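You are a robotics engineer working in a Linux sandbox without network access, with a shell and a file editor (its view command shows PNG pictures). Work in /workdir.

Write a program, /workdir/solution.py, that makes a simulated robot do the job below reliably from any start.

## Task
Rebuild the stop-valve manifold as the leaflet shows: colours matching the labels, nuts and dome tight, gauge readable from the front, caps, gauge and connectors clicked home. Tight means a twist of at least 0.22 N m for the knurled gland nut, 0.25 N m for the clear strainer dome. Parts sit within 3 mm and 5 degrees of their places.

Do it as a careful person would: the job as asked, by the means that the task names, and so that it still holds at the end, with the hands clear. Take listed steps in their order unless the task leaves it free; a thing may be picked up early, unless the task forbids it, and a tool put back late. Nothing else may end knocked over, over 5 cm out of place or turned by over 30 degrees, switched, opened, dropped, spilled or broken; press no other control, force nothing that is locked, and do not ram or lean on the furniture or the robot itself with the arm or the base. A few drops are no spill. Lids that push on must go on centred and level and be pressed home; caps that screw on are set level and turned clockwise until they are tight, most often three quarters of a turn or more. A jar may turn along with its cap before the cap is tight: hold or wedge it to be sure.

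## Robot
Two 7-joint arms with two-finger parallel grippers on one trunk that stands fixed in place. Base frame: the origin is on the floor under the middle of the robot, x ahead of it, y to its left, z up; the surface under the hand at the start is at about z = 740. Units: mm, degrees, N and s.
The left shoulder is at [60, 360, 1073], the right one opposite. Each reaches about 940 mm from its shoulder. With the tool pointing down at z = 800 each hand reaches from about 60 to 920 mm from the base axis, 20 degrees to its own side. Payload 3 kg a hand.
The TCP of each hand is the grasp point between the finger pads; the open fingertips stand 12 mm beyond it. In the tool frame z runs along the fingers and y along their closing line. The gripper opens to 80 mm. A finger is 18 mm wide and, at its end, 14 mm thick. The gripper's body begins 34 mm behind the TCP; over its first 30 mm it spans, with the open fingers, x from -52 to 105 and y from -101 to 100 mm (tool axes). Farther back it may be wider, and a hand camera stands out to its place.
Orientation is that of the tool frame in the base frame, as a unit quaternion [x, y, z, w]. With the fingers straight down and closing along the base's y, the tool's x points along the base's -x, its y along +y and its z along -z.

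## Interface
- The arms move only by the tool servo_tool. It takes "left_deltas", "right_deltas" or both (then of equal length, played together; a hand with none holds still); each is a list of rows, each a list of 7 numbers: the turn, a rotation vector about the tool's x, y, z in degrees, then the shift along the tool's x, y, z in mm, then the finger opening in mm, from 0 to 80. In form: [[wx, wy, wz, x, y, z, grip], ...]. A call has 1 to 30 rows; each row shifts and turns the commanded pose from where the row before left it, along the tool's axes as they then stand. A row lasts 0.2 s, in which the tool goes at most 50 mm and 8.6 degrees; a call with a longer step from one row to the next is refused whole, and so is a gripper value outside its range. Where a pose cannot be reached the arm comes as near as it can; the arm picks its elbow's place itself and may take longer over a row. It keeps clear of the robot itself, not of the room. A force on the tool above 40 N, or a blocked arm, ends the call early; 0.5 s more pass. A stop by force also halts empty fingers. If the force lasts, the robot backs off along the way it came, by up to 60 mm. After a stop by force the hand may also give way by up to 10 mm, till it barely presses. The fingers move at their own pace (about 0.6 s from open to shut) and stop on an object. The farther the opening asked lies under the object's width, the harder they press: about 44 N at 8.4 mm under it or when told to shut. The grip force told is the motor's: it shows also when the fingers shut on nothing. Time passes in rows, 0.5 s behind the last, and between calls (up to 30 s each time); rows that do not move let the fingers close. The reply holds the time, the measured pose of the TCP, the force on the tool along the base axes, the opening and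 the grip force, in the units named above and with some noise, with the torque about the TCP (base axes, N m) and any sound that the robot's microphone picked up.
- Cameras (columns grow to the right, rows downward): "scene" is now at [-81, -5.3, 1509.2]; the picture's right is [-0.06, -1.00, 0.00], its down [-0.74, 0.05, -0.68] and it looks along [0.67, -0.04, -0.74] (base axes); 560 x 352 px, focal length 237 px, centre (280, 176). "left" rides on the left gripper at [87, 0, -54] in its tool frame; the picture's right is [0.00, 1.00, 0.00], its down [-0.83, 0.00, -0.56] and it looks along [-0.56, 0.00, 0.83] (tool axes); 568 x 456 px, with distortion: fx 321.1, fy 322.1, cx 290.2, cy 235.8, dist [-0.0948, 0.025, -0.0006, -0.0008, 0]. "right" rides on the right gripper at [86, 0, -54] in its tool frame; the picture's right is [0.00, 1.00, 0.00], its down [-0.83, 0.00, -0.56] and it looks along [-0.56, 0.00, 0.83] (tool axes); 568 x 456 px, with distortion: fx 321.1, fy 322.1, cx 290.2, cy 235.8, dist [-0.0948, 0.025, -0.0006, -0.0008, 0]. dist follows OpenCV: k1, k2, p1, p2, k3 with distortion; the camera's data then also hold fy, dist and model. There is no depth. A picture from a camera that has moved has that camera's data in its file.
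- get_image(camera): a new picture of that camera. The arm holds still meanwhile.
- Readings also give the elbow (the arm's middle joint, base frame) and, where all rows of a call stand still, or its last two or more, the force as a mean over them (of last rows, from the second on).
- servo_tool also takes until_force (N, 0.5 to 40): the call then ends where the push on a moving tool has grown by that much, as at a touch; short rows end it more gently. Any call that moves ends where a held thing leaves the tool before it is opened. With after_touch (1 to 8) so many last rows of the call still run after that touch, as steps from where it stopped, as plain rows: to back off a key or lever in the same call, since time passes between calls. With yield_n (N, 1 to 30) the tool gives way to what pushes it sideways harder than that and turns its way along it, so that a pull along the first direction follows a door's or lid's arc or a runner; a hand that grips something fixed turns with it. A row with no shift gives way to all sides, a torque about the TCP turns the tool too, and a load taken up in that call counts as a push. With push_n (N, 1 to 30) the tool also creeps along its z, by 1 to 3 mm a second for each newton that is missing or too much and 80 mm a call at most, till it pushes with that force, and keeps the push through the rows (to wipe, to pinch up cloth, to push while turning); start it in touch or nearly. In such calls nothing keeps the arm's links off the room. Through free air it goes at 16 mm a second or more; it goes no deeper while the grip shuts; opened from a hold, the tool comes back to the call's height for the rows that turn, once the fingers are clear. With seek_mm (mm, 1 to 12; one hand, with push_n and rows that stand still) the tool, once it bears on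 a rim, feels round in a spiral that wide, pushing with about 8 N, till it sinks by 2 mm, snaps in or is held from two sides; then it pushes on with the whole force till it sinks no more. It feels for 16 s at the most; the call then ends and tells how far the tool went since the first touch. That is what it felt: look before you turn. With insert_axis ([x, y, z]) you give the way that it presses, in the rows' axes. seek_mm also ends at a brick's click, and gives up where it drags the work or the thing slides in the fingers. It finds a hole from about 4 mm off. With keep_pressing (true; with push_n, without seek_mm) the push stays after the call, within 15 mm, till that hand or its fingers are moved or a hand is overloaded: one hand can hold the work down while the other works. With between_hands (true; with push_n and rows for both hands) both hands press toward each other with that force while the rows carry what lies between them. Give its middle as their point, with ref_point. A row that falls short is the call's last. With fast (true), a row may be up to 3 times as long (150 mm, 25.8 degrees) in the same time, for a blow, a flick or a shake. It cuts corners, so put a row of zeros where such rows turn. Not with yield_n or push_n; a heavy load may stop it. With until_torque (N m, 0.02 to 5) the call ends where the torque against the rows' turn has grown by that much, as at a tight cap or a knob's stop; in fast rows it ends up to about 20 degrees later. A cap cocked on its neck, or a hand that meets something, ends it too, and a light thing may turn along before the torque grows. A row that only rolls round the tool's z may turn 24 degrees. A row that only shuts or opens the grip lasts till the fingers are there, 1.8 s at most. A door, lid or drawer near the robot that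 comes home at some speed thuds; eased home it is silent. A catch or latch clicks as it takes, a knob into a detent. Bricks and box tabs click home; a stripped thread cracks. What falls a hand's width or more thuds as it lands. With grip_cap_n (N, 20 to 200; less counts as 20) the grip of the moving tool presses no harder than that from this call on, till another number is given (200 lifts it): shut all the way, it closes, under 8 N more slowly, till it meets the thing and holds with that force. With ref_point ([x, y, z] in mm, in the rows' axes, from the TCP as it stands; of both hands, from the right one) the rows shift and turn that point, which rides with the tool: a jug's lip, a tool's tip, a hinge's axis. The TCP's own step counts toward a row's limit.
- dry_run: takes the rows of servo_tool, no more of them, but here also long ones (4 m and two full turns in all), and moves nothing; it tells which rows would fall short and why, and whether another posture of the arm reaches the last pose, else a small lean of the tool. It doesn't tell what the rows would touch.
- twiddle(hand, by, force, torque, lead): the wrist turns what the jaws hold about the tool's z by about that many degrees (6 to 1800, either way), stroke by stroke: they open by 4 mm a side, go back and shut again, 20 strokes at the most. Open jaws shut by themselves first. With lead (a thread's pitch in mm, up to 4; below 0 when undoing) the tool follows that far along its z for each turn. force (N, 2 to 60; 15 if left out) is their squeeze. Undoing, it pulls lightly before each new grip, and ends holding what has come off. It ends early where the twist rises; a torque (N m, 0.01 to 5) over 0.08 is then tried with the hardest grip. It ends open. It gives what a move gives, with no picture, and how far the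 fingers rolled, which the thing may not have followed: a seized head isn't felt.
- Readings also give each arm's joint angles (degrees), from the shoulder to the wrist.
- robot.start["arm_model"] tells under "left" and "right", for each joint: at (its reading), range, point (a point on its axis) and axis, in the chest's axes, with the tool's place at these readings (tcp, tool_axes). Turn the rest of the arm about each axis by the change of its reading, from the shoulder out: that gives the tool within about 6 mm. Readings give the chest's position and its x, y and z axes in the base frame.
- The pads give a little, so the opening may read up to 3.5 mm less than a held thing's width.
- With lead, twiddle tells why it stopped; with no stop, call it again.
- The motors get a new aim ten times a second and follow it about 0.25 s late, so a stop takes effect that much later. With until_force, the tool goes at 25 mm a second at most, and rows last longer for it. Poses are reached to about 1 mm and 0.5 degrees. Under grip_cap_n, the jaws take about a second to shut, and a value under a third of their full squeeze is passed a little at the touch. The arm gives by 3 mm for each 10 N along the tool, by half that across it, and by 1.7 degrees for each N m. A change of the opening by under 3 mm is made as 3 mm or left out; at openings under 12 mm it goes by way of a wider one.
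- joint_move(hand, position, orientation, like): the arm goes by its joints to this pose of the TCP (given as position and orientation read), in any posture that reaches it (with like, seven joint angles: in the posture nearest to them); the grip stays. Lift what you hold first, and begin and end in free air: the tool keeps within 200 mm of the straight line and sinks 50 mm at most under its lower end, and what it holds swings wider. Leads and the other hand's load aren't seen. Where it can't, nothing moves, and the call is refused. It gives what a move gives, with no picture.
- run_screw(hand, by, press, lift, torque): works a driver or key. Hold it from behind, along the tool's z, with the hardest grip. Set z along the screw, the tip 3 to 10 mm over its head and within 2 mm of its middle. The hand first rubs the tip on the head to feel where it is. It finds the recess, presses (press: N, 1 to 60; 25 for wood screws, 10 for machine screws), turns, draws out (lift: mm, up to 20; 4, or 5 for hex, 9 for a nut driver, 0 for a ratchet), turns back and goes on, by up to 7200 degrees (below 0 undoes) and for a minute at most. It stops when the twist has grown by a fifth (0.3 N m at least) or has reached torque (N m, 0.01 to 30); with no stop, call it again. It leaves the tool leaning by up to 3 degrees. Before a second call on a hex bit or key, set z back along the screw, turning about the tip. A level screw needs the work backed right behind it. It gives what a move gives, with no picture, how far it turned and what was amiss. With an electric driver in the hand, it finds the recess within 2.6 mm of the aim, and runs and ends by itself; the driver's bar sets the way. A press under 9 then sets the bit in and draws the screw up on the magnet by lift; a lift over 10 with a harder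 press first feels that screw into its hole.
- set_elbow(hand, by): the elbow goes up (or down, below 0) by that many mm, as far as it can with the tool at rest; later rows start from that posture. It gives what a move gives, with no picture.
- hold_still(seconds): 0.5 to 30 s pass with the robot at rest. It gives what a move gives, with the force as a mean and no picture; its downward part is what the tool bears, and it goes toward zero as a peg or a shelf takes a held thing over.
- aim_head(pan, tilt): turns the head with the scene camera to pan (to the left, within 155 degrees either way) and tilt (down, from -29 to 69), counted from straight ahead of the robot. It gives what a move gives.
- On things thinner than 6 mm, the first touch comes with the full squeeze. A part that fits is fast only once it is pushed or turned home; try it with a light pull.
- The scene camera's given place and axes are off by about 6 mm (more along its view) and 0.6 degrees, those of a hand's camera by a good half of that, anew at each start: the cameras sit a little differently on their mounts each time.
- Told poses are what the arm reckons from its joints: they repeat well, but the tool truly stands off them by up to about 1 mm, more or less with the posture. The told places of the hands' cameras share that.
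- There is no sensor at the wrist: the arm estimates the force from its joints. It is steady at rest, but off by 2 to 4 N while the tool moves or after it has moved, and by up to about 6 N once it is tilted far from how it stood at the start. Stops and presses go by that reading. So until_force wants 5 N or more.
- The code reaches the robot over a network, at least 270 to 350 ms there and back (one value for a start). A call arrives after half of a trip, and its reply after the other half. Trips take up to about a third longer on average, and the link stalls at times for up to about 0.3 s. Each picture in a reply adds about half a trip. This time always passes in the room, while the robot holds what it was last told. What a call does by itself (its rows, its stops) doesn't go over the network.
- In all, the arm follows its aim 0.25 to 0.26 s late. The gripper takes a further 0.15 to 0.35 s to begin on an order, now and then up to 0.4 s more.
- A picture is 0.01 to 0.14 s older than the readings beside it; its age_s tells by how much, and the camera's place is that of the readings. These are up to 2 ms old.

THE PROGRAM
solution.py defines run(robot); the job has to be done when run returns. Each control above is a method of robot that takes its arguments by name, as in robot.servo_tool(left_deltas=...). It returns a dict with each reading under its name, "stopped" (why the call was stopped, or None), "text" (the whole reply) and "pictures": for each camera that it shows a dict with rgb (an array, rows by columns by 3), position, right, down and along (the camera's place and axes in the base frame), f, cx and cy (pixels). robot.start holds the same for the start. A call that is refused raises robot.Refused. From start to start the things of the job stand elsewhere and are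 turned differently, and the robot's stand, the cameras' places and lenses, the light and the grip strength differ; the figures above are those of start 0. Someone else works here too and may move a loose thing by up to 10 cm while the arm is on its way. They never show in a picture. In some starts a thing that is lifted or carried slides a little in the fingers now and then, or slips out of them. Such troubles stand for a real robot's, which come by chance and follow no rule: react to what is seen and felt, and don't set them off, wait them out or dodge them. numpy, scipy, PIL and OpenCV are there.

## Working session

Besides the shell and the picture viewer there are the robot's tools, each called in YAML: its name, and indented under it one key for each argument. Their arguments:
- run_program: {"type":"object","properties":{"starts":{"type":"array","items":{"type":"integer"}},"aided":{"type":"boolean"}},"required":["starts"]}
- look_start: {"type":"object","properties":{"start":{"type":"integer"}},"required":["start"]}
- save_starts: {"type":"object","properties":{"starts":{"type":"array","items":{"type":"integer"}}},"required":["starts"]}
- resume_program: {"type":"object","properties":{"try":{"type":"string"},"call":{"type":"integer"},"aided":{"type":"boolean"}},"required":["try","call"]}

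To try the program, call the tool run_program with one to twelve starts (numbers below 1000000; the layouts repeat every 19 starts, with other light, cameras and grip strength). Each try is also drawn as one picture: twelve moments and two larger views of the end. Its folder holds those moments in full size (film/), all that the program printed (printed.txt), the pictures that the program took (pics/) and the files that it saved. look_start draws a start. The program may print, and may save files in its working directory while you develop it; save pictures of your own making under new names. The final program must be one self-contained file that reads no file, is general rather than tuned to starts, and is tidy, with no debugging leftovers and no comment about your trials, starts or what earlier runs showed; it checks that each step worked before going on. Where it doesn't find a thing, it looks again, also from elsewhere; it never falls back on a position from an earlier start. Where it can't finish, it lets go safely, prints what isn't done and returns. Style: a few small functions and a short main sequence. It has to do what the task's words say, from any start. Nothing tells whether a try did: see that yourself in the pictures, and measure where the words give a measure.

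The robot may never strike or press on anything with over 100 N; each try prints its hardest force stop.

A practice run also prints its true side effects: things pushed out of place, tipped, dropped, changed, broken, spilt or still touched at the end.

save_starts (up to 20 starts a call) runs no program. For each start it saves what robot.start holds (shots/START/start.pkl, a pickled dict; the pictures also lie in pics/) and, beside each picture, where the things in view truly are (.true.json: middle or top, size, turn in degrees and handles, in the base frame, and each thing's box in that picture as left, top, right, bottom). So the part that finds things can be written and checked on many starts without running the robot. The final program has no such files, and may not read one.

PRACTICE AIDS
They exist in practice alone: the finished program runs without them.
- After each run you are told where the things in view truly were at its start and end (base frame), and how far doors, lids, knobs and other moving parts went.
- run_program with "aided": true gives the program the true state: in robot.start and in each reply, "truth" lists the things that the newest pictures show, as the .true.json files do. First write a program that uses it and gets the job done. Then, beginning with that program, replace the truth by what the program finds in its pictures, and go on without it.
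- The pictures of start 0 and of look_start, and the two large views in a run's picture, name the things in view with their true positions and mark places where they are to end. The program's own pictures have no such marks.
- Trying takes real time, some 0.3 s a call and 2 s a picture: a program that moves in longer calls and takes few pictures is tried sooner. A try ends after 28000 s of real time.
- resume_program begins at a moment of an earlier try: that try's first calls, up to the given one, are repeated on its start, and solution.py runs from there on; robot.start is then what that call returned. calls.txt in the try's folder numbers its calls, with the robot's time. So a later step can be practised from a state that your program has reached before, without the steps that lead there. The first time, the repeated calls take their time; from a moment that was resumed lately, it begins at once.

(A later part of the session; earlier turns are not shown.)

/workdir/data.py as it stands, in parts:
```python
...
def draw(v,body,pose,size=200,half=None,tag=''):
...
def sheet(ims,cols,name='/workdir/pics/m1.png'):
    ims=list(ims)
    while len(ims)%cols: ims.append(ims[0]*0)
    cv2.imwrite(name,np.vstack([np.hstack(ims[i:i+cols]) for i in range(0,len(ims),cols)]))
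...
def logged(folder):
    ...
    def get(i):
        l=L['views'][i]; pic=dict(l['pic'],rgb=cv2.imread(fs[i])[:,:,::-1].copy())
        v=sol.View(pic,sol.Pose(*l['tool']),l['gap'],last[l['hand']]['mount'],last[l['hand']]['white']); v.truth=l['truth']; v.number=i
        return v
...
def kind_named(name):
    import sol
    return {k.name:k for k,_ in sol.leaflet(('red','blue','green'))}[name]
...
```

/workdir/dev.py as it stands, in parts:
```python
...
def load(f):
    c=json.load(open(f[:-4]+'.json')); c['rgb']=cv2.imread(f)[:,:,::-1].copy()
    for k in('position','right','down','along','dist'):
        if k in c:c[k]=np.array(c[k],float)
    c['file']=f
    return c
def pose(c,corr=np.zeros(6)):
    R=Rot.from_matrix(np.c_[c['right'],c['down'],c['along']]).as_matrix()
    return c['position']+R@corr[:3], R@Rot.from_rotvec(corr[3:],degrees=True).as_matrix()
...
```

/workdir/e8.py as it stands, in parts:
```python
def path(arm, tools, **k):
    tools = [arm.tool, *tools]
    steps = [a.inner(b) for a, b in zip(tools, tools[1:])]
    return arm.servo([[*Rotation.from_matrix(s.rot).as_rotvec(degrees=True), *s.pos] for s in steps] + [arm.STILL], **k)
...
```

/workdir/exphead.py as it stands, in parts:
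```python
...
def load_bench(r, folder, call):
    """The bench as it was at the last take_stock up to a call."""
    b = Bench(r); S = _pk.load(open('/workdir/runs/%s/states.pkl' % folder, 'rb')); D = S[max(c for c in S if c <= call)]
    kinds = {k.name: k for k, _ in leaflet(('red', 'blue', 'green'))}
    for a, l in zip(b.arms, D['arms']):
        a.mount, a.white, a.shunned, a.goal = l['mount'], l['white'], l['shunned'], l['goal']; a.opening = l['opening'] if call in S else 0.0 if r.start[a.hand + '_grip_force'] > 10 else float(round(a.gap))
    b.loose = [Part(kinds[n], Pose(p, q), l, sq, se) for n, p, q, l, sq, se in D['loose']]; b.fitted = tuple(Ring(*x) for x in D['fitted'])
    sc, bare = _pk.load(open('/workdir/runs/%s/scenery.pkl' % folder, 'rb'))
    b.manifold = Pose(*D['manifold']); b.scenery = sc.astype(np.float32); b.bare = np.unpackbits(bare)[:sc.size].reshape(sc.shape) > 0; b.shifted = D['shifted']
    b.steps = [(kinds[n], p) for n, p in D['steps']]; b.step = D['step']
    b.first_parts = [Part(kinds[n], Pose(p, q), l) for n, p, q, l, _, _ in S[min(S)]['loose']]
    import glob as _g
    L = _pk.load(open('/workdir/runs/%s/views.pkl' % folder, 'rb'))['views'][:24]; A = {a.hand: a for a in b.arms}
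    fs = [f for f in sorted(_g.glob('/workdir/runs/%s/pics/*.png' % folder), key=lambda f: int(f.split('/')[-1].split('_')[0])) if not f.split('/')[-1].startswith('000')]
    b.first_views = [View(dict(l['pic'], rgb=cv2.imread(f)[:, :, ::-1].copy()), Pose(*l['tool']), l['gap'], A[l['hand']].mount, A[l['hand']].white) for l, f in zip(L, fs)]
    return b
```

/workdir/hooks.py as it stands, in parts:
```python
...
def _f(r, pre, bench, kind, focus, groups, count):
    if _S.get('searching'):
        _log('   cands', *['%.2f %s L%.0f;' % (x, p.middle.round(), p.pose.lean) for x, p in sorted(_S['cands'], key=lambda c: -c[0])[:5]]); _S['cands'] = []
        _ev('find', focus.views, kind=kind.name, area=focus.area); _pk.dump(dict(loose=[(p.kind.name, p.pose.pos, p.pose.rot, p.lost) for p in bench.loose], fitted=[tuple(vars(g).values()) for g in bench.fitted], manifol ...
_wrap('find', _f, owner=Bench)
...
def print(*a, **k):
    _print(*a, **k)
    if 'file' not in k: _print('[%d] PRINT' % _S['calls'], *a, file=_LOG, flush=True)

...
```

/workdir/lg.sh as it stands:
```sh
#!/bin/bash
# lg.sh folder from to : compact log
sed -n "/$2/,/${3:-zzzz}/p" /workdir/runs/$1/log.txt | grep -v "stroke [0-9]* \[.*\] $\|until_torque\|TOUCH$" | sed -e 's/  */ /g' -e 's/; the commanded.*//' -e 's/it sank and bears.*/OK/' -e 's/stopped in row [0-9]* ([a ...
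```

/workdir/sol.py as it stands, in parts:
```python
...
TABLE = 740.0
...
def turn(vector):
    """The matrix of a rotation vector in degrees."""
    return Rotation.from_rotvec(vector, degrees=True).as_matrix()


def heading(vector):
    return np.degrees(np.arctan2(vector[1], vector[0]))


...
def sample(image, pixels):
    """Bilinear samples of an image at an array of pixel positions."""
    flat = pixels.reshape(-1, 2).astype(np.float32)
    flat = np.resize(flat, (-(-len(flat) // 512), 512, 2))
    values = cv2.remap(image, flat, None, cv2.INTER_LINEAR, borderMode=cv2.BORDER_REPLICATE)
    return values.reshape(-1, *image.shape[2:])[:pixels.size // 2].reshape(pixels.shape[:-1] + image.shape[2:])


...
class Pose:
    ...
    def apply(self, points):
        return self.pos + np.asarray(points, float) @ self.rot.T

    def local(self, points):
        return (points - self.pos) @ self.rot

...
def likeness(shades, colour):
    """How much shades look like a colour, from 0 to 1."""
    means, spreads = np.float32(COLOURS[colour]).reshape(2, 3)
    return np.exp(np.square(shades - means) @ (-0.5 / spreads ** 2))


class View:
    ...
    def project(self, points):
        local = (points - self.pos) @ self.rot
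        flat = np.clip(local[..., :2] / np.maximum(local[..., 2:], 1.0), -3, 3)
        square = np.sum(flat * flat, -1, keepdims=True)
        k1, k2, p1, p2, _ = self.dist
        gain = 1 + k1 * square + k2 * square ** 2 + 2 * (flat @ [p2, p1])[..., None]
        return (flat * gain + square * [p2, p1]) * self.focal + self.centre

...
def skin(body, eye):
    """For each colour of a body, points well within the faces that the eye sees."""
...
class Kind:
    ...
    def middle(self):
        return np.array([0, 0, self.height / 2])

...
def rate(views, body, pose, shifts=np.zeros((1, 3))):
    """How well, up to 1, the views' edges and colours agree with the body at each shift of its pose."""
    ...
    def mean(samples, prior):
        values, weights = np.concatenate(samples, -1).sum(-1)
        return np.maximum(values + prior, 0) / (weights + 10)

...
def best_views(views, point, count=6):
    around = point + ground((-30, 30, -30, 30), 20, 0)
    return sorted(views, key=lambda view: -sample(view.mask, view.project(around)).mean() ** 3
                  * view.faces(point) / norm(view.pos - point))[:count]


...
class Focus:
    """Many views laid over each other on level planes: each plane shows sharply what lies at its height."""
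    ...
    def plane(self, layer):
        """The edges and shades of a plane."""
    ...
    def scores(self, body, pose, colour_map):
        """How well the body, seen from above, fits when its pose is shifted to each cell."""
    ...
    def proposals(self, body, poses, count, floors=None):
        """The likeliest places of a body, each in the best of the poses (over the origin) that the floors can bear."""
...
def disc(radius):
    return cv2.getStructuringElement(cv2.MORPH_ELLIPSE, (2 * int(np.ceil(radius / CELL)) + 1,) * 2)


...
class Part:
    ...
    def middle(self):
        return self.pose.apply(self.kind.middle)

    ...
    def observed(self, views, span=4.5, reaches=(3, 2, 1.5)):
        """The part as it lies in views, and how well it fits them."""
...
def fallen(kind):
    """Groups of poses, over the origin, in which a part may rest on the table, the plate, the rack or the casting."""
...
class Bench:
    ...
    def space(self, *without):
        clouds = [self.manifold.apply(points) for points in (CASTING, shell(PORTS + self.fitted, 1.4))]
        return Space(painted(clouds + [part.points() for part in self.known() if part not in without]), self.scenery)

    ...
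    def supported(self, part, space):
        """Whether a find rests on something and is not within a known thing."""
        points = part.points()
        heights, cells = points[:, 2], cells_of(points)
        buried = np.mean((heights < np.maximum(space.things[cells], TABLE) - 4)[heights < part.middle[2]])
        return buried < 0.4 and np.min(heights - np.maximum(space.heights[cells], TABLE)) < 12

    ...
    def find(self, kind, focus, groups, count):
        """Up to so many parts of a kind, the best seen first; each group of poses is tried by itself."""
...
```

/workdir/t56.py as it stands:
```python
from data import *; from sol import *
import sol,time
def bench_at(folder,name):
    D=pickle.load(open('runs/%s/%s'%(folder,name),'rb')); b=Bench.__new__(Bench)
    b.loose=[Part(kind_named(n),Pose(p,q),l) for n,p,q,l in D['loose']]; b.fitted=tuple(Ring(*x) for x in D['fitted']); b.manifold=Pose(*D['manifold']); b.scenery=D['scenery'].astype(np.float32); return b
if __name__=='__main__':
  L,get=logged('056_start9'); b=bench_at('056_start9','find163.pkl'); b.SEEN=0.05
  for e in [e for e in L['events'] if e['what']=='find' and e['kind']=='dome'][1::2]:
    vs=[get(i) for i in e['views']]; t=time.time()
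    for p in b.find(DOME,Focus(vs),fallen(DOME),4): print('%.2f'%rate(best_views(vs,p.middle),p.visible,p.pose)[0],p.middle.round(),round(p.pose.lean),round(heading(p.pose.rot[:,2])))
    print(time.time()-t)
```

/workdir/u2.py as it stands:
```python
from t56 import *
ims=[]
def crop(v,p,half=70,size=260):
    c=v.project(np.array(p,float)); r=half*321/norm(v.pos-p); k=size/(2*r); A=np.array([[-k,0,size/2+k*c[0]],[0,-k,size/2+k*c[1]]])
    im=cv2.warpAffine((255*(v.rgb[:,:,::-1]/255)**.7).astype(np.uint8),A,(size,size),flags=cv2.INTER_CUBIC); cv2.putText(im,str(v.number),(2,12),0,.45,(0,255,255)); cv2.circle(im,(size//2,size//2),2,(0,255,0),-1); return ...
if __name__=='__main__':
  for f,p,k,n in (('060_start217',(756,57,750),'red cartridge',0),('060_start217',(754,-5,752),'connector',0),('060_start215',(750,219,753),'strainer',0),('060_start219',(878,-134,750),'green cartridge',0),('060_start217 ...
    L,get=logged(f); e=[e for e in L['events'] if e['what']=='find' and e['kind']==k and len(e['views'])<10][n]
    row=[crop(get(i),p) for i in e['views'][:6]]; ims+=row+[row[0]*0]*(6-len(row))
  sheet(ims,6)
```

View /workdir/pics/m1.png

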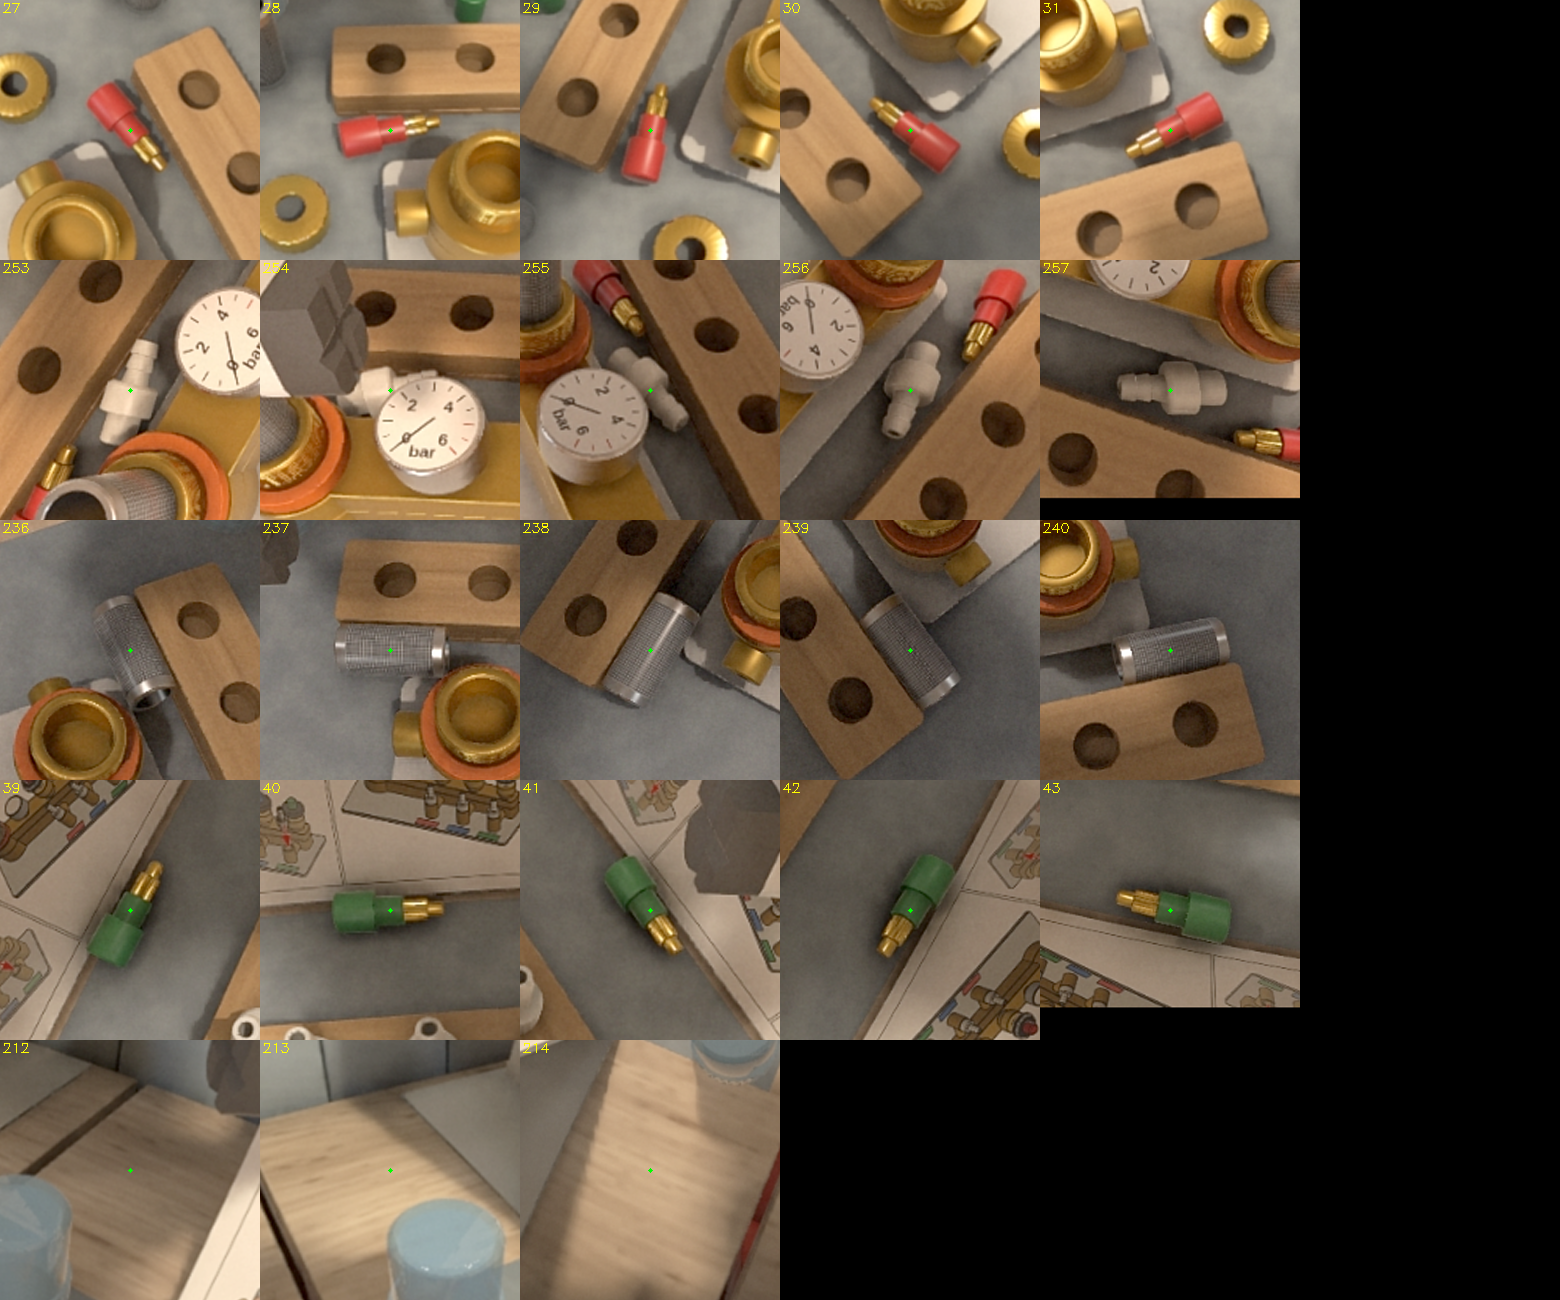

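```bash
cd /workdir; ls runs/060_start217/*.pkl; cat > u3.py <<'X'
from t56 import *
from u2 import crop
f='060_start217'; L,get=logged(f); ims=[]
for k,p,yaw,fn in (('red cartridge',(756,57,750),-100,'find32.pkl'),('connector',(754,-5,752),-90,'find258.pkl')):
    kind=kind_named(k); b=bench_at(f,fn); b.first_parts=[]; b.first_views=[]
    e=[e for e in L['events'] if e['what']=='find' and e['kind']==k and len(e['views'])<10][0]
    vs=[get(i) for i in e['views']]; print(e['area'])
    rot=turn([0,0,yaw])@turn([0,90,0]); part=Part(kind,Pose(np.array(p)-rot@kind.middle,rot),square=False)
    s,r=part.observed(vs,20.5,(5,3,2,1.5)); print(k,r,s.middle,s.pose.lean,heading(s.pose.rot[:,2]),b.supported(s,b.space()))
    for v in vs:
        ims.append(draw(v,kind.body,s.pose,240,tag='%.2f'%rate([v],kind.body,s.pose)[0]))
        print({c:(sample(v.shades,v.project(s.pose.apply(sp))).mean(0).round(2),likeness(sample(v.shades,v.project(s.pose.apply(sp))),c).mean().round(2)) for c,sp in skin(kind.body,s.pose.local(v.pos)).items()})
    focus=Focus(vs,e['area']); floors=np.maximum(cv2.dilate(b.space().heights,disc(16)),TABLE)
    for poses in fallen(kind):
        print([(q.apply(kind.middle).round(),round(heading(q.rot[:,2]))) for q in focus.proposals(kind.body,poses,4,floors)])
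sheet(ims,5)
X
python3 u3.py 2>&1 | sed 's/array//g; s/np.float32//g; s/, dtype=float32//g; s/  */ /g'
```

```text
runs/060_start217/find114.pkl
runs/060_start217/find137.pkl
runs/060_start217/find155.pkl
runs/060_start217/find192.pkl
runs/060_start217/find200.pkl
runs/060_start217/find215.pkl
runs/060_start217/find220.pkl
runs/060_start217/find244.pkl
runs/060_start217/find258.pkl
runs/060_start217/find282.pkl
runs/060_start217/find292.pkl
runs/060_start217/find316.pkl
runs/060_start217/find32.pkl
runs/060_start217/find326.pkl
runs/060_start217/find350.pkl
runs/060_start217/find56.pkl
runs/060_start217/find61.pkl
runs/060_start217/find85.pkl
runs/060_start217/find90.pkl
runs/060_start217/scenery.pkl
runs/060_start217/states.pkl
runs/060_start217/views.pkl
[571. 891. -93. 227.]
red cartridge 0.17223447597792346 [757.76926805 57.15918458 748.38610336] 83.24955064384064 -92.05668520988607 True
{'red': (([ 0.8 , -0.13, -0.94]), (0.45)), 'brass': (([ 0.11, -0.32, -0.9 ]), (0.13))}
{'red': (([ 0.88, -0.08, -0.8 ]), (0.55)), 'brass': (([ 0.09, -0.34, -0.57]), (0.15))}
{'red': (([ 0.81, -0.06, -0.88]), (0.5)), 'brass': (([ 0.21, -0.66, -0.81]), (0.65))}
{'red': (([ 0.71, -0.08, -1.14]), (0.47)), 'brass': (([ 0.17, -0.52, -0.87]), (0.45))}
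{'red': (([ 0.78, -0.09, -1.01]), (0.42)), 'brass': (([ 0.13, -0.26, -0.68]), (0.1))}
[(([792., 60., 774.]), 0), (([656., 226., 788.]), 0), (([792., 10., 766.]), 0), (([754., 74., 774.]), 0)]
[(([756., 72., 767.]), 0), (([796., 58., 767.]), 0), (([794., 14., 767.]), 0), (([708., 224., 788.]), 0)]
[(([766., 74., 758.]), 0), (([738., 88., 750.]), 144), (([768., 60., 750.]), 0), (([670., -90., 796.]), 0)]
[(([766., 68., 758.]), -18), (([730., 58., 758.]), -162), (([744., 40., 758.]), -162), (([730., -88., 771.]), 180)]
[ 504. 824. -269. 51.]
connector 0.14062395957048363 [759.02386812 -4.39731484 755.58535407] 95.56542677315609 -93.34760307021489 True
{'white': (([ 0.09, -0.15, -0.6 ]), (0.41))}
{'white': (([ 0.08, -0.11, -0.53]), (0.45))}
{'white': (([ 0.13, -0.16, -1.45]), (0.11))}
{'white': (([ 0.07, -0.08, -1.18]), (0.19))}
{'white': (([ 0.07, -0.09, -1.29]), (0.15))}
[(([ 789., -192., 772.]), 0), (([ 791., -142., 772.]), 0), (([709., -34., 772.]), 0), (([689., -50., 810.]), 0)]
[(([ 787., -190., 765.]), 0), (([ 793., -142., 765.]), 0), (([693., -56., 811.]), 0), (([705., -40., 786.]), 0)]
[(([663., -96., 752.]), 90), (([651., -2., 752.]), 0), (([651., -36., 760.]), 0), (([ 663., -160., 760.]), 90)]
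[(([629., -24., 760.]), 180), (([629., -6., 752.]), 180), (([741., -24., 752.]), -162), (([741., -42., 752.]), 180)]
```

View /workdir/pics/m1.png

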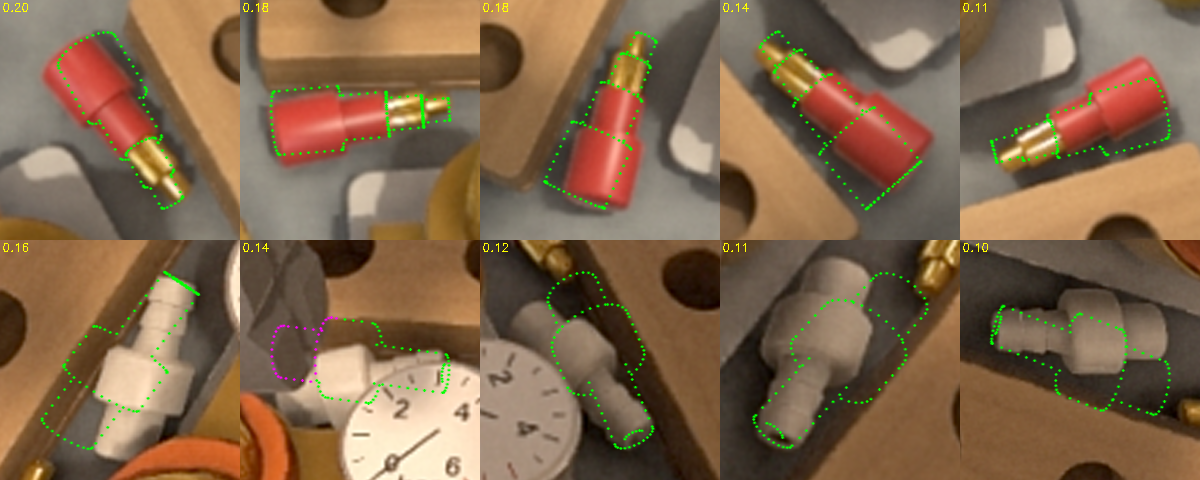

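```bash
cd /workdir; cat > u4.py <<'X'
from t56 import *
f='060_start217'; L,get=logged(f); ims=[]
for k,p,yaw,fn in (('red cartridge',(756,57,750),-80,'find32.pkl'),('connector',(754,-5,752),-76,'find258.pkl')):
    kind=kind_named(k); b=bench_at(f,fn); b.first_parts=[]; b.first_views=[]
    e=[e for e in L['events'] if e['what']=='find' and e['kind']==k and len(e['views'])<10][0]
    vs=[get(i) for i in e['views']]
    rot=turn([0,0,yaw])@turn([0,90,0]); part=Part(kind,Pose(np.array(p)-rot@kind.middle,rot),square=False)
    s,r=part.observed(vs,20.5,(5,3,2,1.5)); print(k,r,s.middle,s.pose.lean,heading(s.pose.rot[:,2]))
    focus=Focus(vs,e['area']); i,j=((np.array(p[:2])-e['area'][::2])//2).astype(int)
    for layer in (2,3,4):
        ed,sh=focus.plane(layer); cut=lambda a:cv2.resize(a[max(0,i-30):i+30,max(0,j-30):j+30],(240,240),interpolation=cv2.INTER_NEAREST)
        ims.append(np.uint8(np.dstack([cut(np.exp(sh[...,2]))*255]*3).clip(0,255))); ims.append(np.uint8(np.dstack([cut(norm(ed,axis=2))*255]*3)))
    cm=lambda layer,c:likeness(focus.plane(layer)[1],c)
    for poses in fallen(kind)[2:]:
        print([(round(heading(q.rot[:,2])),round(float(focus.scores(kind.body,q,cm)[i-10:i+10,j-10:j+10].max()),2)) for q in poses[::4]])
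sheet(ims,6)
X
python3 u4.py 2>&1 | sed 's/array//g; s/np.float32//g; s/, dtype=float32//g; s/  */ /g'
```

```text
red cartridge 0.36833713212905544 [755.63382382 57.66737154 750.13899034] 88.8823721961816 -79.9719811914594
[(0, 0.11), (18, 0.08), (36, 0.04), (54, 0.01), (72, 0.01), (90, 0.01), (108, 0.01), (126, 0.01), (144, 0.01), (162, 0.02)]
[(180, 0.02), (-162, 0.06), (-144, 0.06), (-126, 0.05), (-108, 0.01), (-90, 0.04), (-72, 0.06), (-54, 0.02), (-36, 0.05), (-18, 0.11)]
connector 0.35713568856168676 [752.66032772 -5.10660424 752.79654217] 87.6500511477314 -74.78685468852126
[(0, 0.13), (18, 0.16), (36, 0.12), (54, 0.1), (72, 0.07), (90, 0.02), (108, 0.01), (126, 0.05), (144, 0.13), (162, 0.13)]
[(180, 0.16), (-162, 0.21), (-144, 0.12), (-126, 0.12), (-108, 0.1), (-90, 0.06), (-72, 0.11), (-54, 0.07), (-36, 0.14), (-18, 0.15)]
```

View /workdir/pics/m1.png

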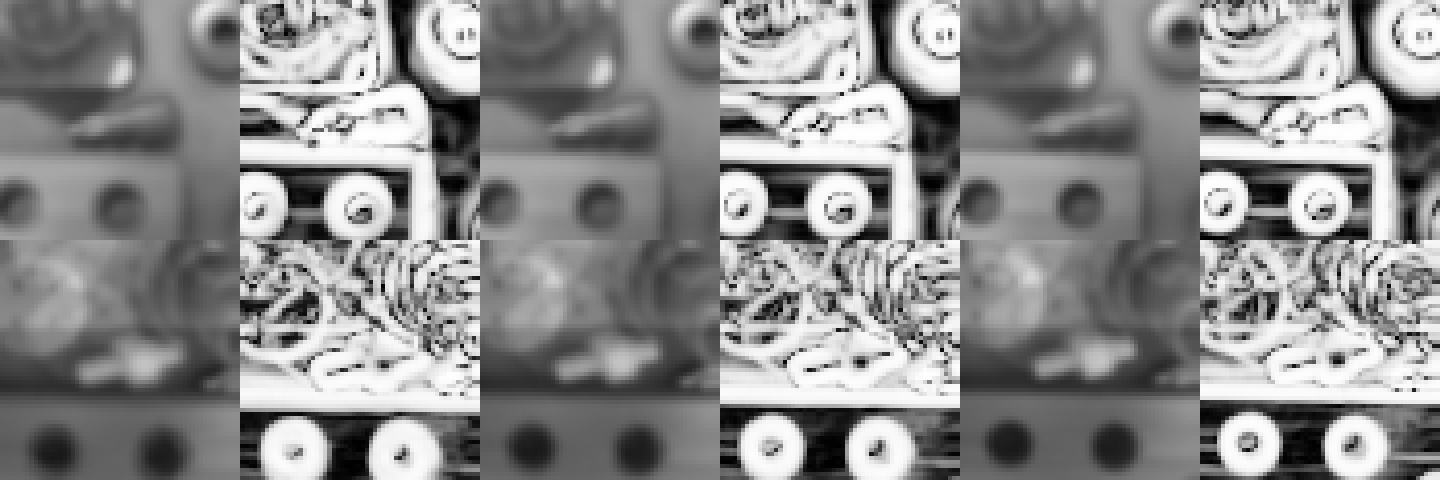

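```bash
cd /workdir; ./lg.sh 060_start217 "^.67[0-9]. PLAN dome" "PLAN gauge" | head -40; grep -n "PLAN dome" runs/060_start217/log.txt | cut -c1-150; echo; grep "PLAN strainer\|SET DOWN\|FOUND\|PRINT" runs/060_start220/log.txt | sed 's/  */ /g' | cut -c1-150 | sed -n '/strainer/,$p' | head -60
```

```text
227:[669] PLAN dome (0, 130) [867.1 144.  740. ] lean 0 left yaw -15 tilt 15 h 40 c11 STAGE t=1335 cpu 3s J3 [14, 29]
238:[690] PLAN dome (0, 130) [867.7 142.4 739.7] lean 0 left yaw 0 tilt 15 h 40 c11 STAGE t=1379 cpu 3s J3 [38, 6]

[166] PLAN strainer (0, -66) [439.5 47.2 737.7] lean 0 right yaw 45 tilt 0 h 45 c19 STAGE t=314 cpu 4s J3 [11, 109]
[178] PRINT LET GO strainer
[179] PRINT blue cartridge: it slipped out of the fingers
[193] FOUND [395.4 117.3 753.1] lean 90 err [-0.6 0.3 0.1] #74
[207] SET DOWN [390.9 -89.5 766.8] lean 0 lost False [ 393.5 -83.7 831.9 -120. 35.9 0. ]
[240] PRINT LET GO green cartridge
[241] PRINT green cartridge: it slipped out of the fingers
[252] FOUND [758.5 172.4 748.9] lean 88 err [-0.5 -0.6 -1.1] #91
[262] PRINT LET GO dome
[263] PRINT green cartridge: it slipped out of the fingers
[276] FOUND [587.6 25.6 774.2] lean 0 err [-0.4 -0.4 -0.8] #99
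[291] SET DOWN [390.6 -90.5 749.2] lean 90 lost True [ 392.5 -85.8 810.6 -120. -9.5 -0.1]
[308] FOUND [390.8 -91.6 745.5] lean 90 err [-0.2 -0.6 -4.5] #107
[324] SET DOWN [390.5 -10.2 766.8] lean 0 lost False [393.8 -15.8 828.9 -60.5 -59.5 -0. ]
[524] PRINT LET GO handwheel
[525] PRINT handwheel: it slipped out of the fingers
[536] FOUND [ 536.9 -222.2 745.5] lean 11 err [-0.1 -0.2 -4.5] #145
[546] PRINT LET GO handwheel
[547] PRINT handwheel: it slipped out of the fingers
[558] FOUND [ 496. -167. 741.9] lean 0 err [-0. -0. -4.1] #153
[592] SET DOWN [510.7 129.2 745.3] lean 0 lost False [511. 129.3 807.2 -30.3 -9.2 0.2]
[696] PLAN strainer (0, 130) [378.2 139.4 753.1] lean 90 left yaw -52 tilt -50 h 45 c15 STAGE t=1514 cpu 1s J3 [-32, 25]
[711] SET DOWN [390.6 110. 756.3] lean 90 lost True [378.3 117.5 811.9 -29.5 -50.6 -0.1]
[723] FOUND [394.3 116.9 753. ] lean 89 err [-0.7 0.9 -0. ] #197
[723] PLAN strainer (0, 130) [418.8 103.4 752.4] lean 89 right yaw 151 tilt -50 h 45 c15 STAGE t=1568 cpu 2s J3 [-22, 1]
[739] SET DOWN [390. 110.7 755.7] lean 90 lost True [397.3 97.5 812.1 119.7 -47.8 0.4]
[751] FOUND [390.5 106.9 752.2] lean 89 err [-0.5 -0.1 -0.8] #205
[751] PLAN strainer (0, 130) [404.1 82.4 751.9] lean 89 right yaw 119 tilt -50 h 45 c16 STAGE t=1634 cpu 1s J3 [-6, 4]
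[767] SET DOWN [389.9 110.7 753.5] lean 90 lost True [397.3 97.8 811.3 120.4 -49.4 -0.4]
[779] FOUND [385.6 111.2 753.8] lean 89 err [-0.4 0.2 0.8] #213
[779] PLAN strainer (0, 130) [399.8 87. 753.5] lean 89 right yaw 120 tilt -50 h 45 c15 STAGE t=1698 cpu 1s J3 [1, 7]
[796] SET DOWN [389.8 110.6 753.2] lean 90 lost True [396.7 99.1 811.4 119.6 -48.5 0.2]
[808] FOUND [387.8 113.1 752.6] lean 90 err [-1.2 0.1 -0.4] #221
[808] PLAN strainer (0, 130) [374.2 137.5 752.5] lean 90 left yaw -61 tilt -50 h 45 c15 STAGE t=1764 cpu 1s J3 [6, 9]
[815] PRINT strainer: it is not where it was seen
[827] FOUND [388. 113.1 752.4] lean 89 err [-1. 0.1 -0.6] #228
[827] PLAN strainer (0, 130) [401.4 88.6 751.7] lean 89 right yaw 119 tilt -50 h 45 c16 STAGE t=1806 cpu 1s J3 [-16, 9]
[843] SET DOWN [390.1 30.1 753.7] lean 90 lost True [382.6 17.8 812.3 60.2 -50.3 -0.3]
[855] FOUND [390.1 31.8 752.4] lean 87 err [-0.9 -0.2 -0.6] #236
[855] PLAN strainer (0, 130) [404.5 55.8 751.1] lean 87 left yaw -121 tilt -50 h 45 c15 STAGE t=1870 cpu 2s J3 [26, 12]
[871] SET DOWN [390.3 -49.4 753.3] lean 90 lost True [383.1 -36.8 812.2 -59.6 -51.2 -0.3]
[890] FOUND [390.4 -50.3 749.5] lean 88 err [ 0.4 -0.3 -3.5] #244
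[890] PLAN strainer (0, 130) [376.5 -26. 748.7] lean 88 right yaw 120 tilt 30 h 45 c15 STAGE t=1957 cpu 1s J3 [-25, 21]
[904] SET DOWN [389.6 30.4 751.1] lean 90 lost True [398.9 13.8 812. 120.2 30. 0. ]
[919] FOUND [389.3 28.9 752.2] lean 89 err [-0.7 -0.1 -0.8] #252
[919] PLAN strainer (0, 130) [375.1 53.1 751.9] lean 89 right yaw 120 tilt 30 h 45 c15 STAGE t=2019 cpu 1s J3 [15, -26]
[936] SET DOWN [390.3 110.1 750.6] lean 90 lost True [400.2 93.8 811.7 120.3 29.8 0. ]
[950] FOUND [389.9 109.4 752.5] lean 90 err [-1.1 0.4 -0.5] #260
[950] PLAN strainer (0, 130) [404. 85.2 752.4] lean 90 right yaw 120 tilt -50 h 45 c16 STAGE t=2088 cpu 1s J3 [7, -38]
[966] SET DOWN [389.6 110.7 752.1] lean 90 lost True [397.9 97. 812.7 120.3 -48.5 -0.3]
[978] FOUND [388.4 111.7 752.6] lean 89 err [-0.6 0.7 -0.4] #268
[978] PLAN strainer (0, 130) [402.3 87.4 752.2] lean 89 right yaw 120 tilt -50 h 45 c16 STAGE t=2152 cpu 1s J3 [9, -36]
[995] SET DOWN [390.5 109.8 768. ] lean 0 lost False [392.5 106.2 842.1 119.8 37.5 -0.5]
[995] PLAN strainer (0, 130) [390.5 109.8 740. ] lean 0 left yaw -30 tilt 0 h 45 c1 t=2196 cpu 0s J3 [7, 48]
[1076] PRINT LET GO gauge
[1077] PRINT gauge: it slipped out of the fingers
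[1088] FOUND [ 686.7 -138. 761.9] lean 52 #290
[1097] PRINT LET GO connector
[1098] PRINT gauge: it slipped out of the fingers
[1111] FOUND [736.2 -94. 767.5] lean 0 err [ 0.2 0. -3.5] #298
```

```bash
cd /workdir; sed -n 225,262p runs/060_start217/log.txt | sed 's/  */ /g' | cut -c1-190; echo; ./lg.sh 060_start220 "^.696. PLAN" "^.779. PLAN" | grep -v "cands\|truth" ; python3 - <<'X'
import pickle,numpy as np,cv2
from data import *
import sol
sc,bare=pickle.load(open('runs/060_start220/scenery.pkl','rb')); sc=sc.astype(np.float32); bare=np.unpackbits(bare)[:sc.size].reshape(sc.shape)
im=cv2.applyColorMap(np.uint8(np.clip((sc-730)*2,0,255)),cv2.COLORMAP_TURBO); im[(bare>0)&(sc==0)]=(90,90,90)
cv2.imwrite('pics/m1.png',cv2.resize(im[::-1,::-1],None,fx=2,fy=2,interpolation=cv2.INTER_NEAREST))
X
```

```text
[669] port [701. 17.6 740. ] moved [-0. 0.3 0. ] yaw -0.10 rate 0.38
[669] INSPECT #208 strainer rise 0.5 rate 0.42 clicked [False, False] err [-1. 0.6 0. ] 
[669] PLAN dome (0, 130) [867.1 144. 740. ] lean 0 left yaw -15 tilt 15 h 40 c11 STAGE t=1335 cpu 3s J3 [14, 29]
[674] seen #209 [868.5 144.3 740. ] lean 0 spin 0 rate 0.62 last 0.62 err [-0.5 0.3 -0.5]
[676] seen #210 [868.6 144.2 740. ] lean 0 spin 0 rate 0.63 last 0.62 err [-0.4 0.2 -0.5]
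[678] seen #211 [868.5 144.2 740. ] lean 0 spin 0 rate 0.57 last 0.39 err [-0.5 0.2 -0.5]
[679] held [10.8 0. 40.6] [-15.1 0. ] gap 45.9
[680] servo_tool {} [868.2 143.6 846.4] F [-1. 0.4 0.8] gap 35.9 stopped in row 4 (left hand): the held thing left the tool; the commanded pose is now the measured one
[680] PRINT dome: it slipped out of the fingers
[681] SEARCH dome [868.2 143.5 830.9]
[690] cands 0.46 [868. 142. 766.] L0; 0.24 [864. 142. 767.] L177; 0.23 [868. 143. 767.] L83; 0.18 [866. 140. 766.] L89; 0.17 [859. 133. 766.] L90;
[690] FOUND [867.7 142.4 766.2] lean 0 err [-0.3 0.4 -0.8] #214
[690] truth [([868.0, 142.0, 767.0], 0)]
[690] PLAN dome (0, 130) [867.7 142.4 739.7] lean 0 left yaw 0 tilt 15 h 40 c11 STAGE t=1379 cpu 3s J3 [38, 6]
[695] seen #215 [867.8 142.5 739.7] lean 0 spin 1 rate 0.62 last 0.62 err [-0.2 0.5 -0.8]
[697] seen #216 [867.8 142.5 739.7] lean 0 spin 1 rate 0.26 last 0.01 err [-84.2 10.5 -0.8]
[697] PRINT dome: it is not where it was seen
[697] SEARCH dome [867.8 142.5 766.2]
[706] cands 0.40 [951. 132. 766.] L0; 0.26 [949. 133. 767.] L180; 0.17 [950. 136. 767.] L85; 0.14 [938. 133. 774.] L95; 0.13 [955. 124. 767.] L80;
[706] FOUND [951.1 131.6 766.2] lean 0 err [-0.9 -0.4 -0.8] #219
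[706] truth [([952.0, 132.0, 767.0], 0)]
[706] PLAN none 1
[706] PRINT dome: none is seen where a hand can take it
[706] SEARCH dome [951.1 131.6 766.2]
[762] cands 0.35 [951. 131. 766.] L0; 0.34 [931. 132. 786.] L100; 0.33 [942. 130. 775.] L82; 0.23 [943. 131. 775.] L180; 0.22 [968. 118. 766.] L91;
[762] FOUND [950.9 130.9 766.2] lean 0 #243
[762] truth []
[762] PLAN none 1
[762] PRINT dome: none is seen where a hand can take it
[762] PRINT Not done: dome
[762] PLAN gauge (0, 63) [ 788.3 -257.4 746.2] lean 0 right yaw -60 tilt 0 h 42 c7 t=1497 cpu 1s J3 [44, 31]
[765] seen #244 [ 787.6 -257.1 746.2] lean 0 spin -2 rate 0.47 last 0.47 
[767] seen #245 [ 787.6 -256.7 748.1] lean 0 spin -2 rate 0.50 last 0.48 
[769] seen #246 [ 787.8 -256.9 747.5] lean 0 spin -2 rate 0.52 last 0.43 err [-0.2 1.1 0.7]
[770] held [-0.4 0. 45.5] [-0. 0.] gap 38.5
[775] inhand #248 r 0.36 SLID [-0. 0. -0.] [-0. -0.] spin -1 r 0.36
[775] port [701. -49.8 740.1] moved [ 0.2 -0.4 0.1] yaw -0.16 rate 0.46
[778] servo_tool {'until_force': 6} [700.6 -48.9 819.4] F [ 0.1 -1. 2.6] gap 38.5 stopped in row 14 (right hand): TOUCH

[696] PLAN strainer (0, 130) [378.2 139.4 753.1] lean 90 left yaw -52 tilt -50 h 45 c15 STAGE t=1514 cpu 1s J3 [-32, 25]
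[700] seen #190 [412.8 95.2 752.5] lean 89 spin 131 rate 0.35 last 0.35 err [-0.2 0.4 0.1]
[702] seen #191 [412.9 95.3 755.3] lean 90 spin 148 rate 0.26 last 0.24 err [-0.1 0.5 2.5]
[704] seen #192 [378.7 139.4 756.2] lean 89 spin -63 rate 0.22 last 0.41 err [-0.1 0.4 3.7]
[705] held [ 7.5 -0.4 11.1] [-39.2 0.6] gap 24.9
[711] SET DOWN [390.6 110. 756.3] lean 90 lost True [378.3 117.5 811.9 -29.5 -50.6 -0.1]
[711] SEARCH strainer [390.6 110. 756.3]
[723] FOUND [394.3 116.9 753. ] lean 89 err [-0.7 0.9 -0. ] #197
[723] PLAN strainer (0, 130) [418.8 103.4 752.4] lean 89 right yaw 151 tilt -50 h 45 c15 STAGE t=1568 cpu 2s J3 [-22, 1]
[728] seen #198 [416.2 104.7 752.4] lean 89 spin 140 rate 0.41 last 0.41 err [-3.4 2.1 -0. ]
[730] seen #199 [367.2 131.2 752.1] lean 90 spin 18 rate 0.44 last 0.41 err [-3.2 1.8 -0.8]
[732] seen #200 [366.7 131.3 753.9] lean 88 spin -20 rate 0.27 last 0.28 err [-3.7 2. 1.8]
[733] held [-30.3 -0.1 -31.3] [42.1 0.1] gap 25.1
[739] SET DOWN [390. 110.7 755.7] lean 90 lost True [397.3 97.5 812.1 119.7 -47.8 0.4]
[739] SEARCH strainer [390. 110.7 755.7]
[751] FOUND [390.5 106.9 752.2] lean 89 err [-0.5 -0.1 -0.8] #205
[751] PLAN strainer (0, 130) [404.1 82.4 751.9] lean 89 right yaw 119 tilt -50 h 45 c16 STAGE t=1634 cpu 1s J3 [-6, 4]
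[756] seen #206 [378.5 129.5 750.3] lean 86 spin -62 rate 0.42 last 0.42 err [ 1.3 -1.8 -0.9]
[758] seen #207 [378.3 129.5 752.1] lean 89 spin -74 rate 0.28 last 0.26 err [ 1.3 -1.7 -0.6]
[760] seen #208 [378.2 129.6 753.5] lean 90 spin -94 rate 0.25 last 0.22 err [ 1.2 -1.7 0.6]
[761] held [-30.1 -0. -30.3] [40.3 0.1] gap 24.9
[767] SET DOWN [389.9 110.7 753.5] lean 90 lost True [397.3 97.8 811.3 120.4 -49.4 -0.4]
[767] SEARCH strainer [389.9 110.7 753.5]
[779] FOUND [385.6 111.2 753.8] lean 89 err [-0.4 0.2 0.8] #213
[779] PLAN strainer (0, 130) [399.8 87. 753.5] lean 89 right yaw 120 tilt -50 h 45 c15 STAGE t=1698 cpu 1s J3 [1, 7]
```

View /workdir/pics/m1.png

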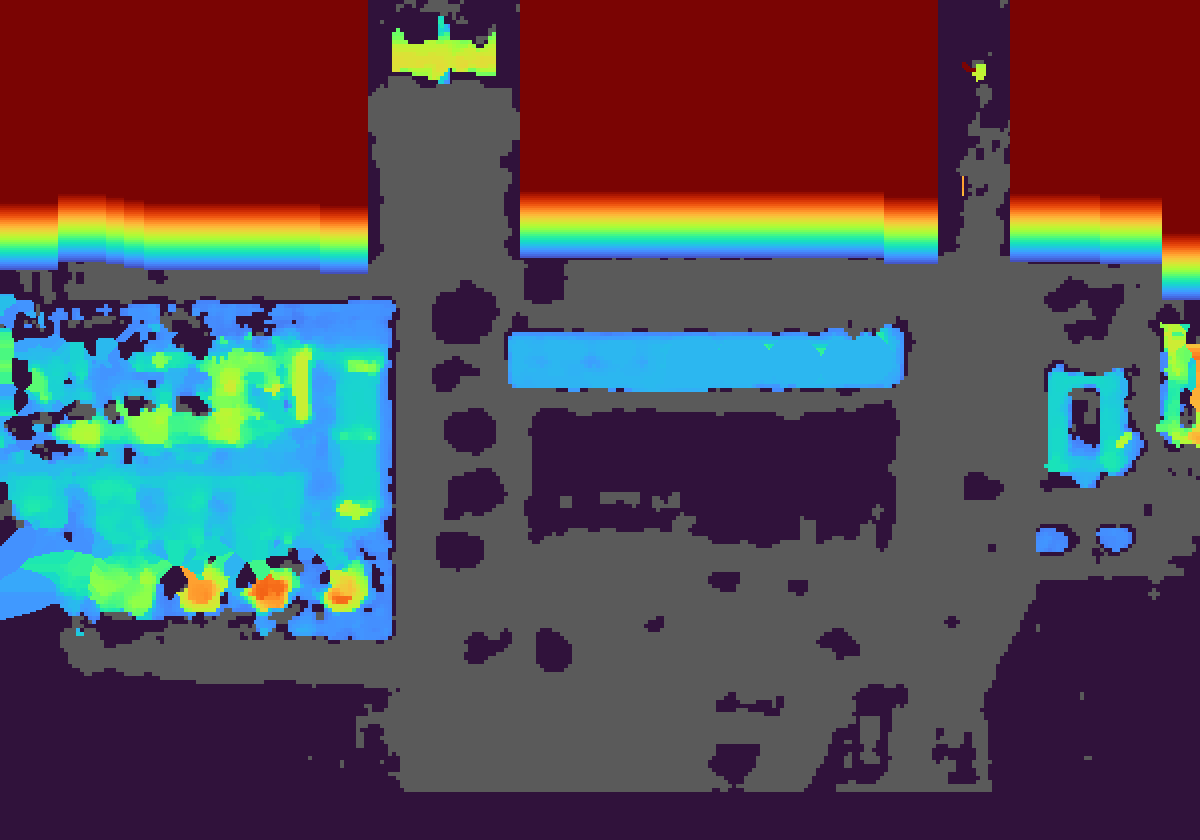

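```bash
cd /workdir; nproc; cat > u5.py <<'X'
"""re-run every logged search offline"""
from t56 import *
import os,sys
from multiprocessing import Pool
cv2.setNumThreads(1)
def one(job):
    f,n=job; L,get=logged(f); e=[e for e in L['events'] if e['what']=='find'][n]; kind=kind_named(e['kind'])
    name='find%d.pkl'%(max(e['views'])+1)
    if not os.path.exists('runs/%s/%s'%(f,name)): return None
    b=bench_at(f,name); S=pickle.load(open('runs/%s/states.pkl'%f,'rb')); b.first_parts=[Part(kind_named(n),Pose(p,q),l) for n,p,q,l,*_ in S[min(S)]['loose']]; b.first_views=[get(i) for i in range(24)]
    vs=[get(i) for i in e['views']]; t=time.process_time()
    found=b.find(kind,Focus(vs,e['area']),fallen(kind),2); t=time.process_time()-t
    T=[t_ for v in vs for t_ in v.truth if kind.name.split()[-1] in t_['name'] and not('dome' in t_['name'] and kind.name=='strainer')]
    out='%s %s n%d %.0fs '%(f[:3]+'_'+f.split('start')[1],kind.name,len(vs),t)
    for p in found:
        r=rate(best_views(vs,p.middle),p.visible,p.pose)[0]; c=min(T,key=lambda t:norm(t['centre']-p.middle),default=None)
        d=norm(c['centre']-p.middle) if c else 99; dl=abs(c['tilt']-p.pose.lean) if c else 0
        if kind.reversible: dl=min(dl,180-dl)
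        out+='| %.2f %s L%.0f %s '%(r,p.middle.round().astype(int),p.pose.lean,'ok' if d<6 and dl<15 else 'BAD d%.0f l%.0f'%(d,dl) if c else '?')
    return re.sub(' +',' ',out)
if __name__=='__main__':
    jobs=[]
    for f in sorted(sum((glob.glob('runs/'+a) for a in sys.argv[2:]),[])):
        f=f[5:]
        try: L,_=logged(f); assert os.path.exists('runs/%s/states.pkl'%f)
        except Exception: continue
        jobs+=[(f,n) for n,e in enumerate([e for e in L['events'] if e['what']=='find']) if len(e['views'])<10 or sys.argv[1]=='all']
    with Pool(4) as p:
        for r in p.imap(one,jobs):
            if r: print(r,flush=True)
X
export OMP_NUM_THREADS=1 OPENBLAS_NUM_THREADS=1; time python3 u5.py near '05*' '060_*' > a.txt; wc -l a.txt; grep -v "s | [^|]*ok" a.txt
```

```text
2
69 a.txt
056_9 dome n5 10s 
056_9 dome n5 11s 
056_9 dome n5 10s 
057_9 dome n5 12s 
057_9 dome n5 12s | 0.29 [526 227 766] L94 ? 
060_215 blue cap n5 3s | 0.62 [611 -62 756] L0 BAD d1 l180 | 0.59 [611 -62 756] L180 ok 
060_215 blue cap n5 4s | 0.65 [513 -85 749] L0 BAD d2 l180 | 0.61 [513 -85 749] L180 ok 
060_217 red cartridge n5 5s 
060_217 red cartridge n5 5s 
060_217 red cartridge n5 5s 
060_217 connector n5 7s 
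060_217 connector n5 7s 
060_217 connector n5 6s 
060_220 blue cartridge n5 7s 
060_220 gauge n5 10s | 0.35 [ 687 -138 762] L52 ? | 0.24 [ 695 -141 756] L3 ? 
real	3m18.994s
user	6m26.170s
sys	0m4.178s
```

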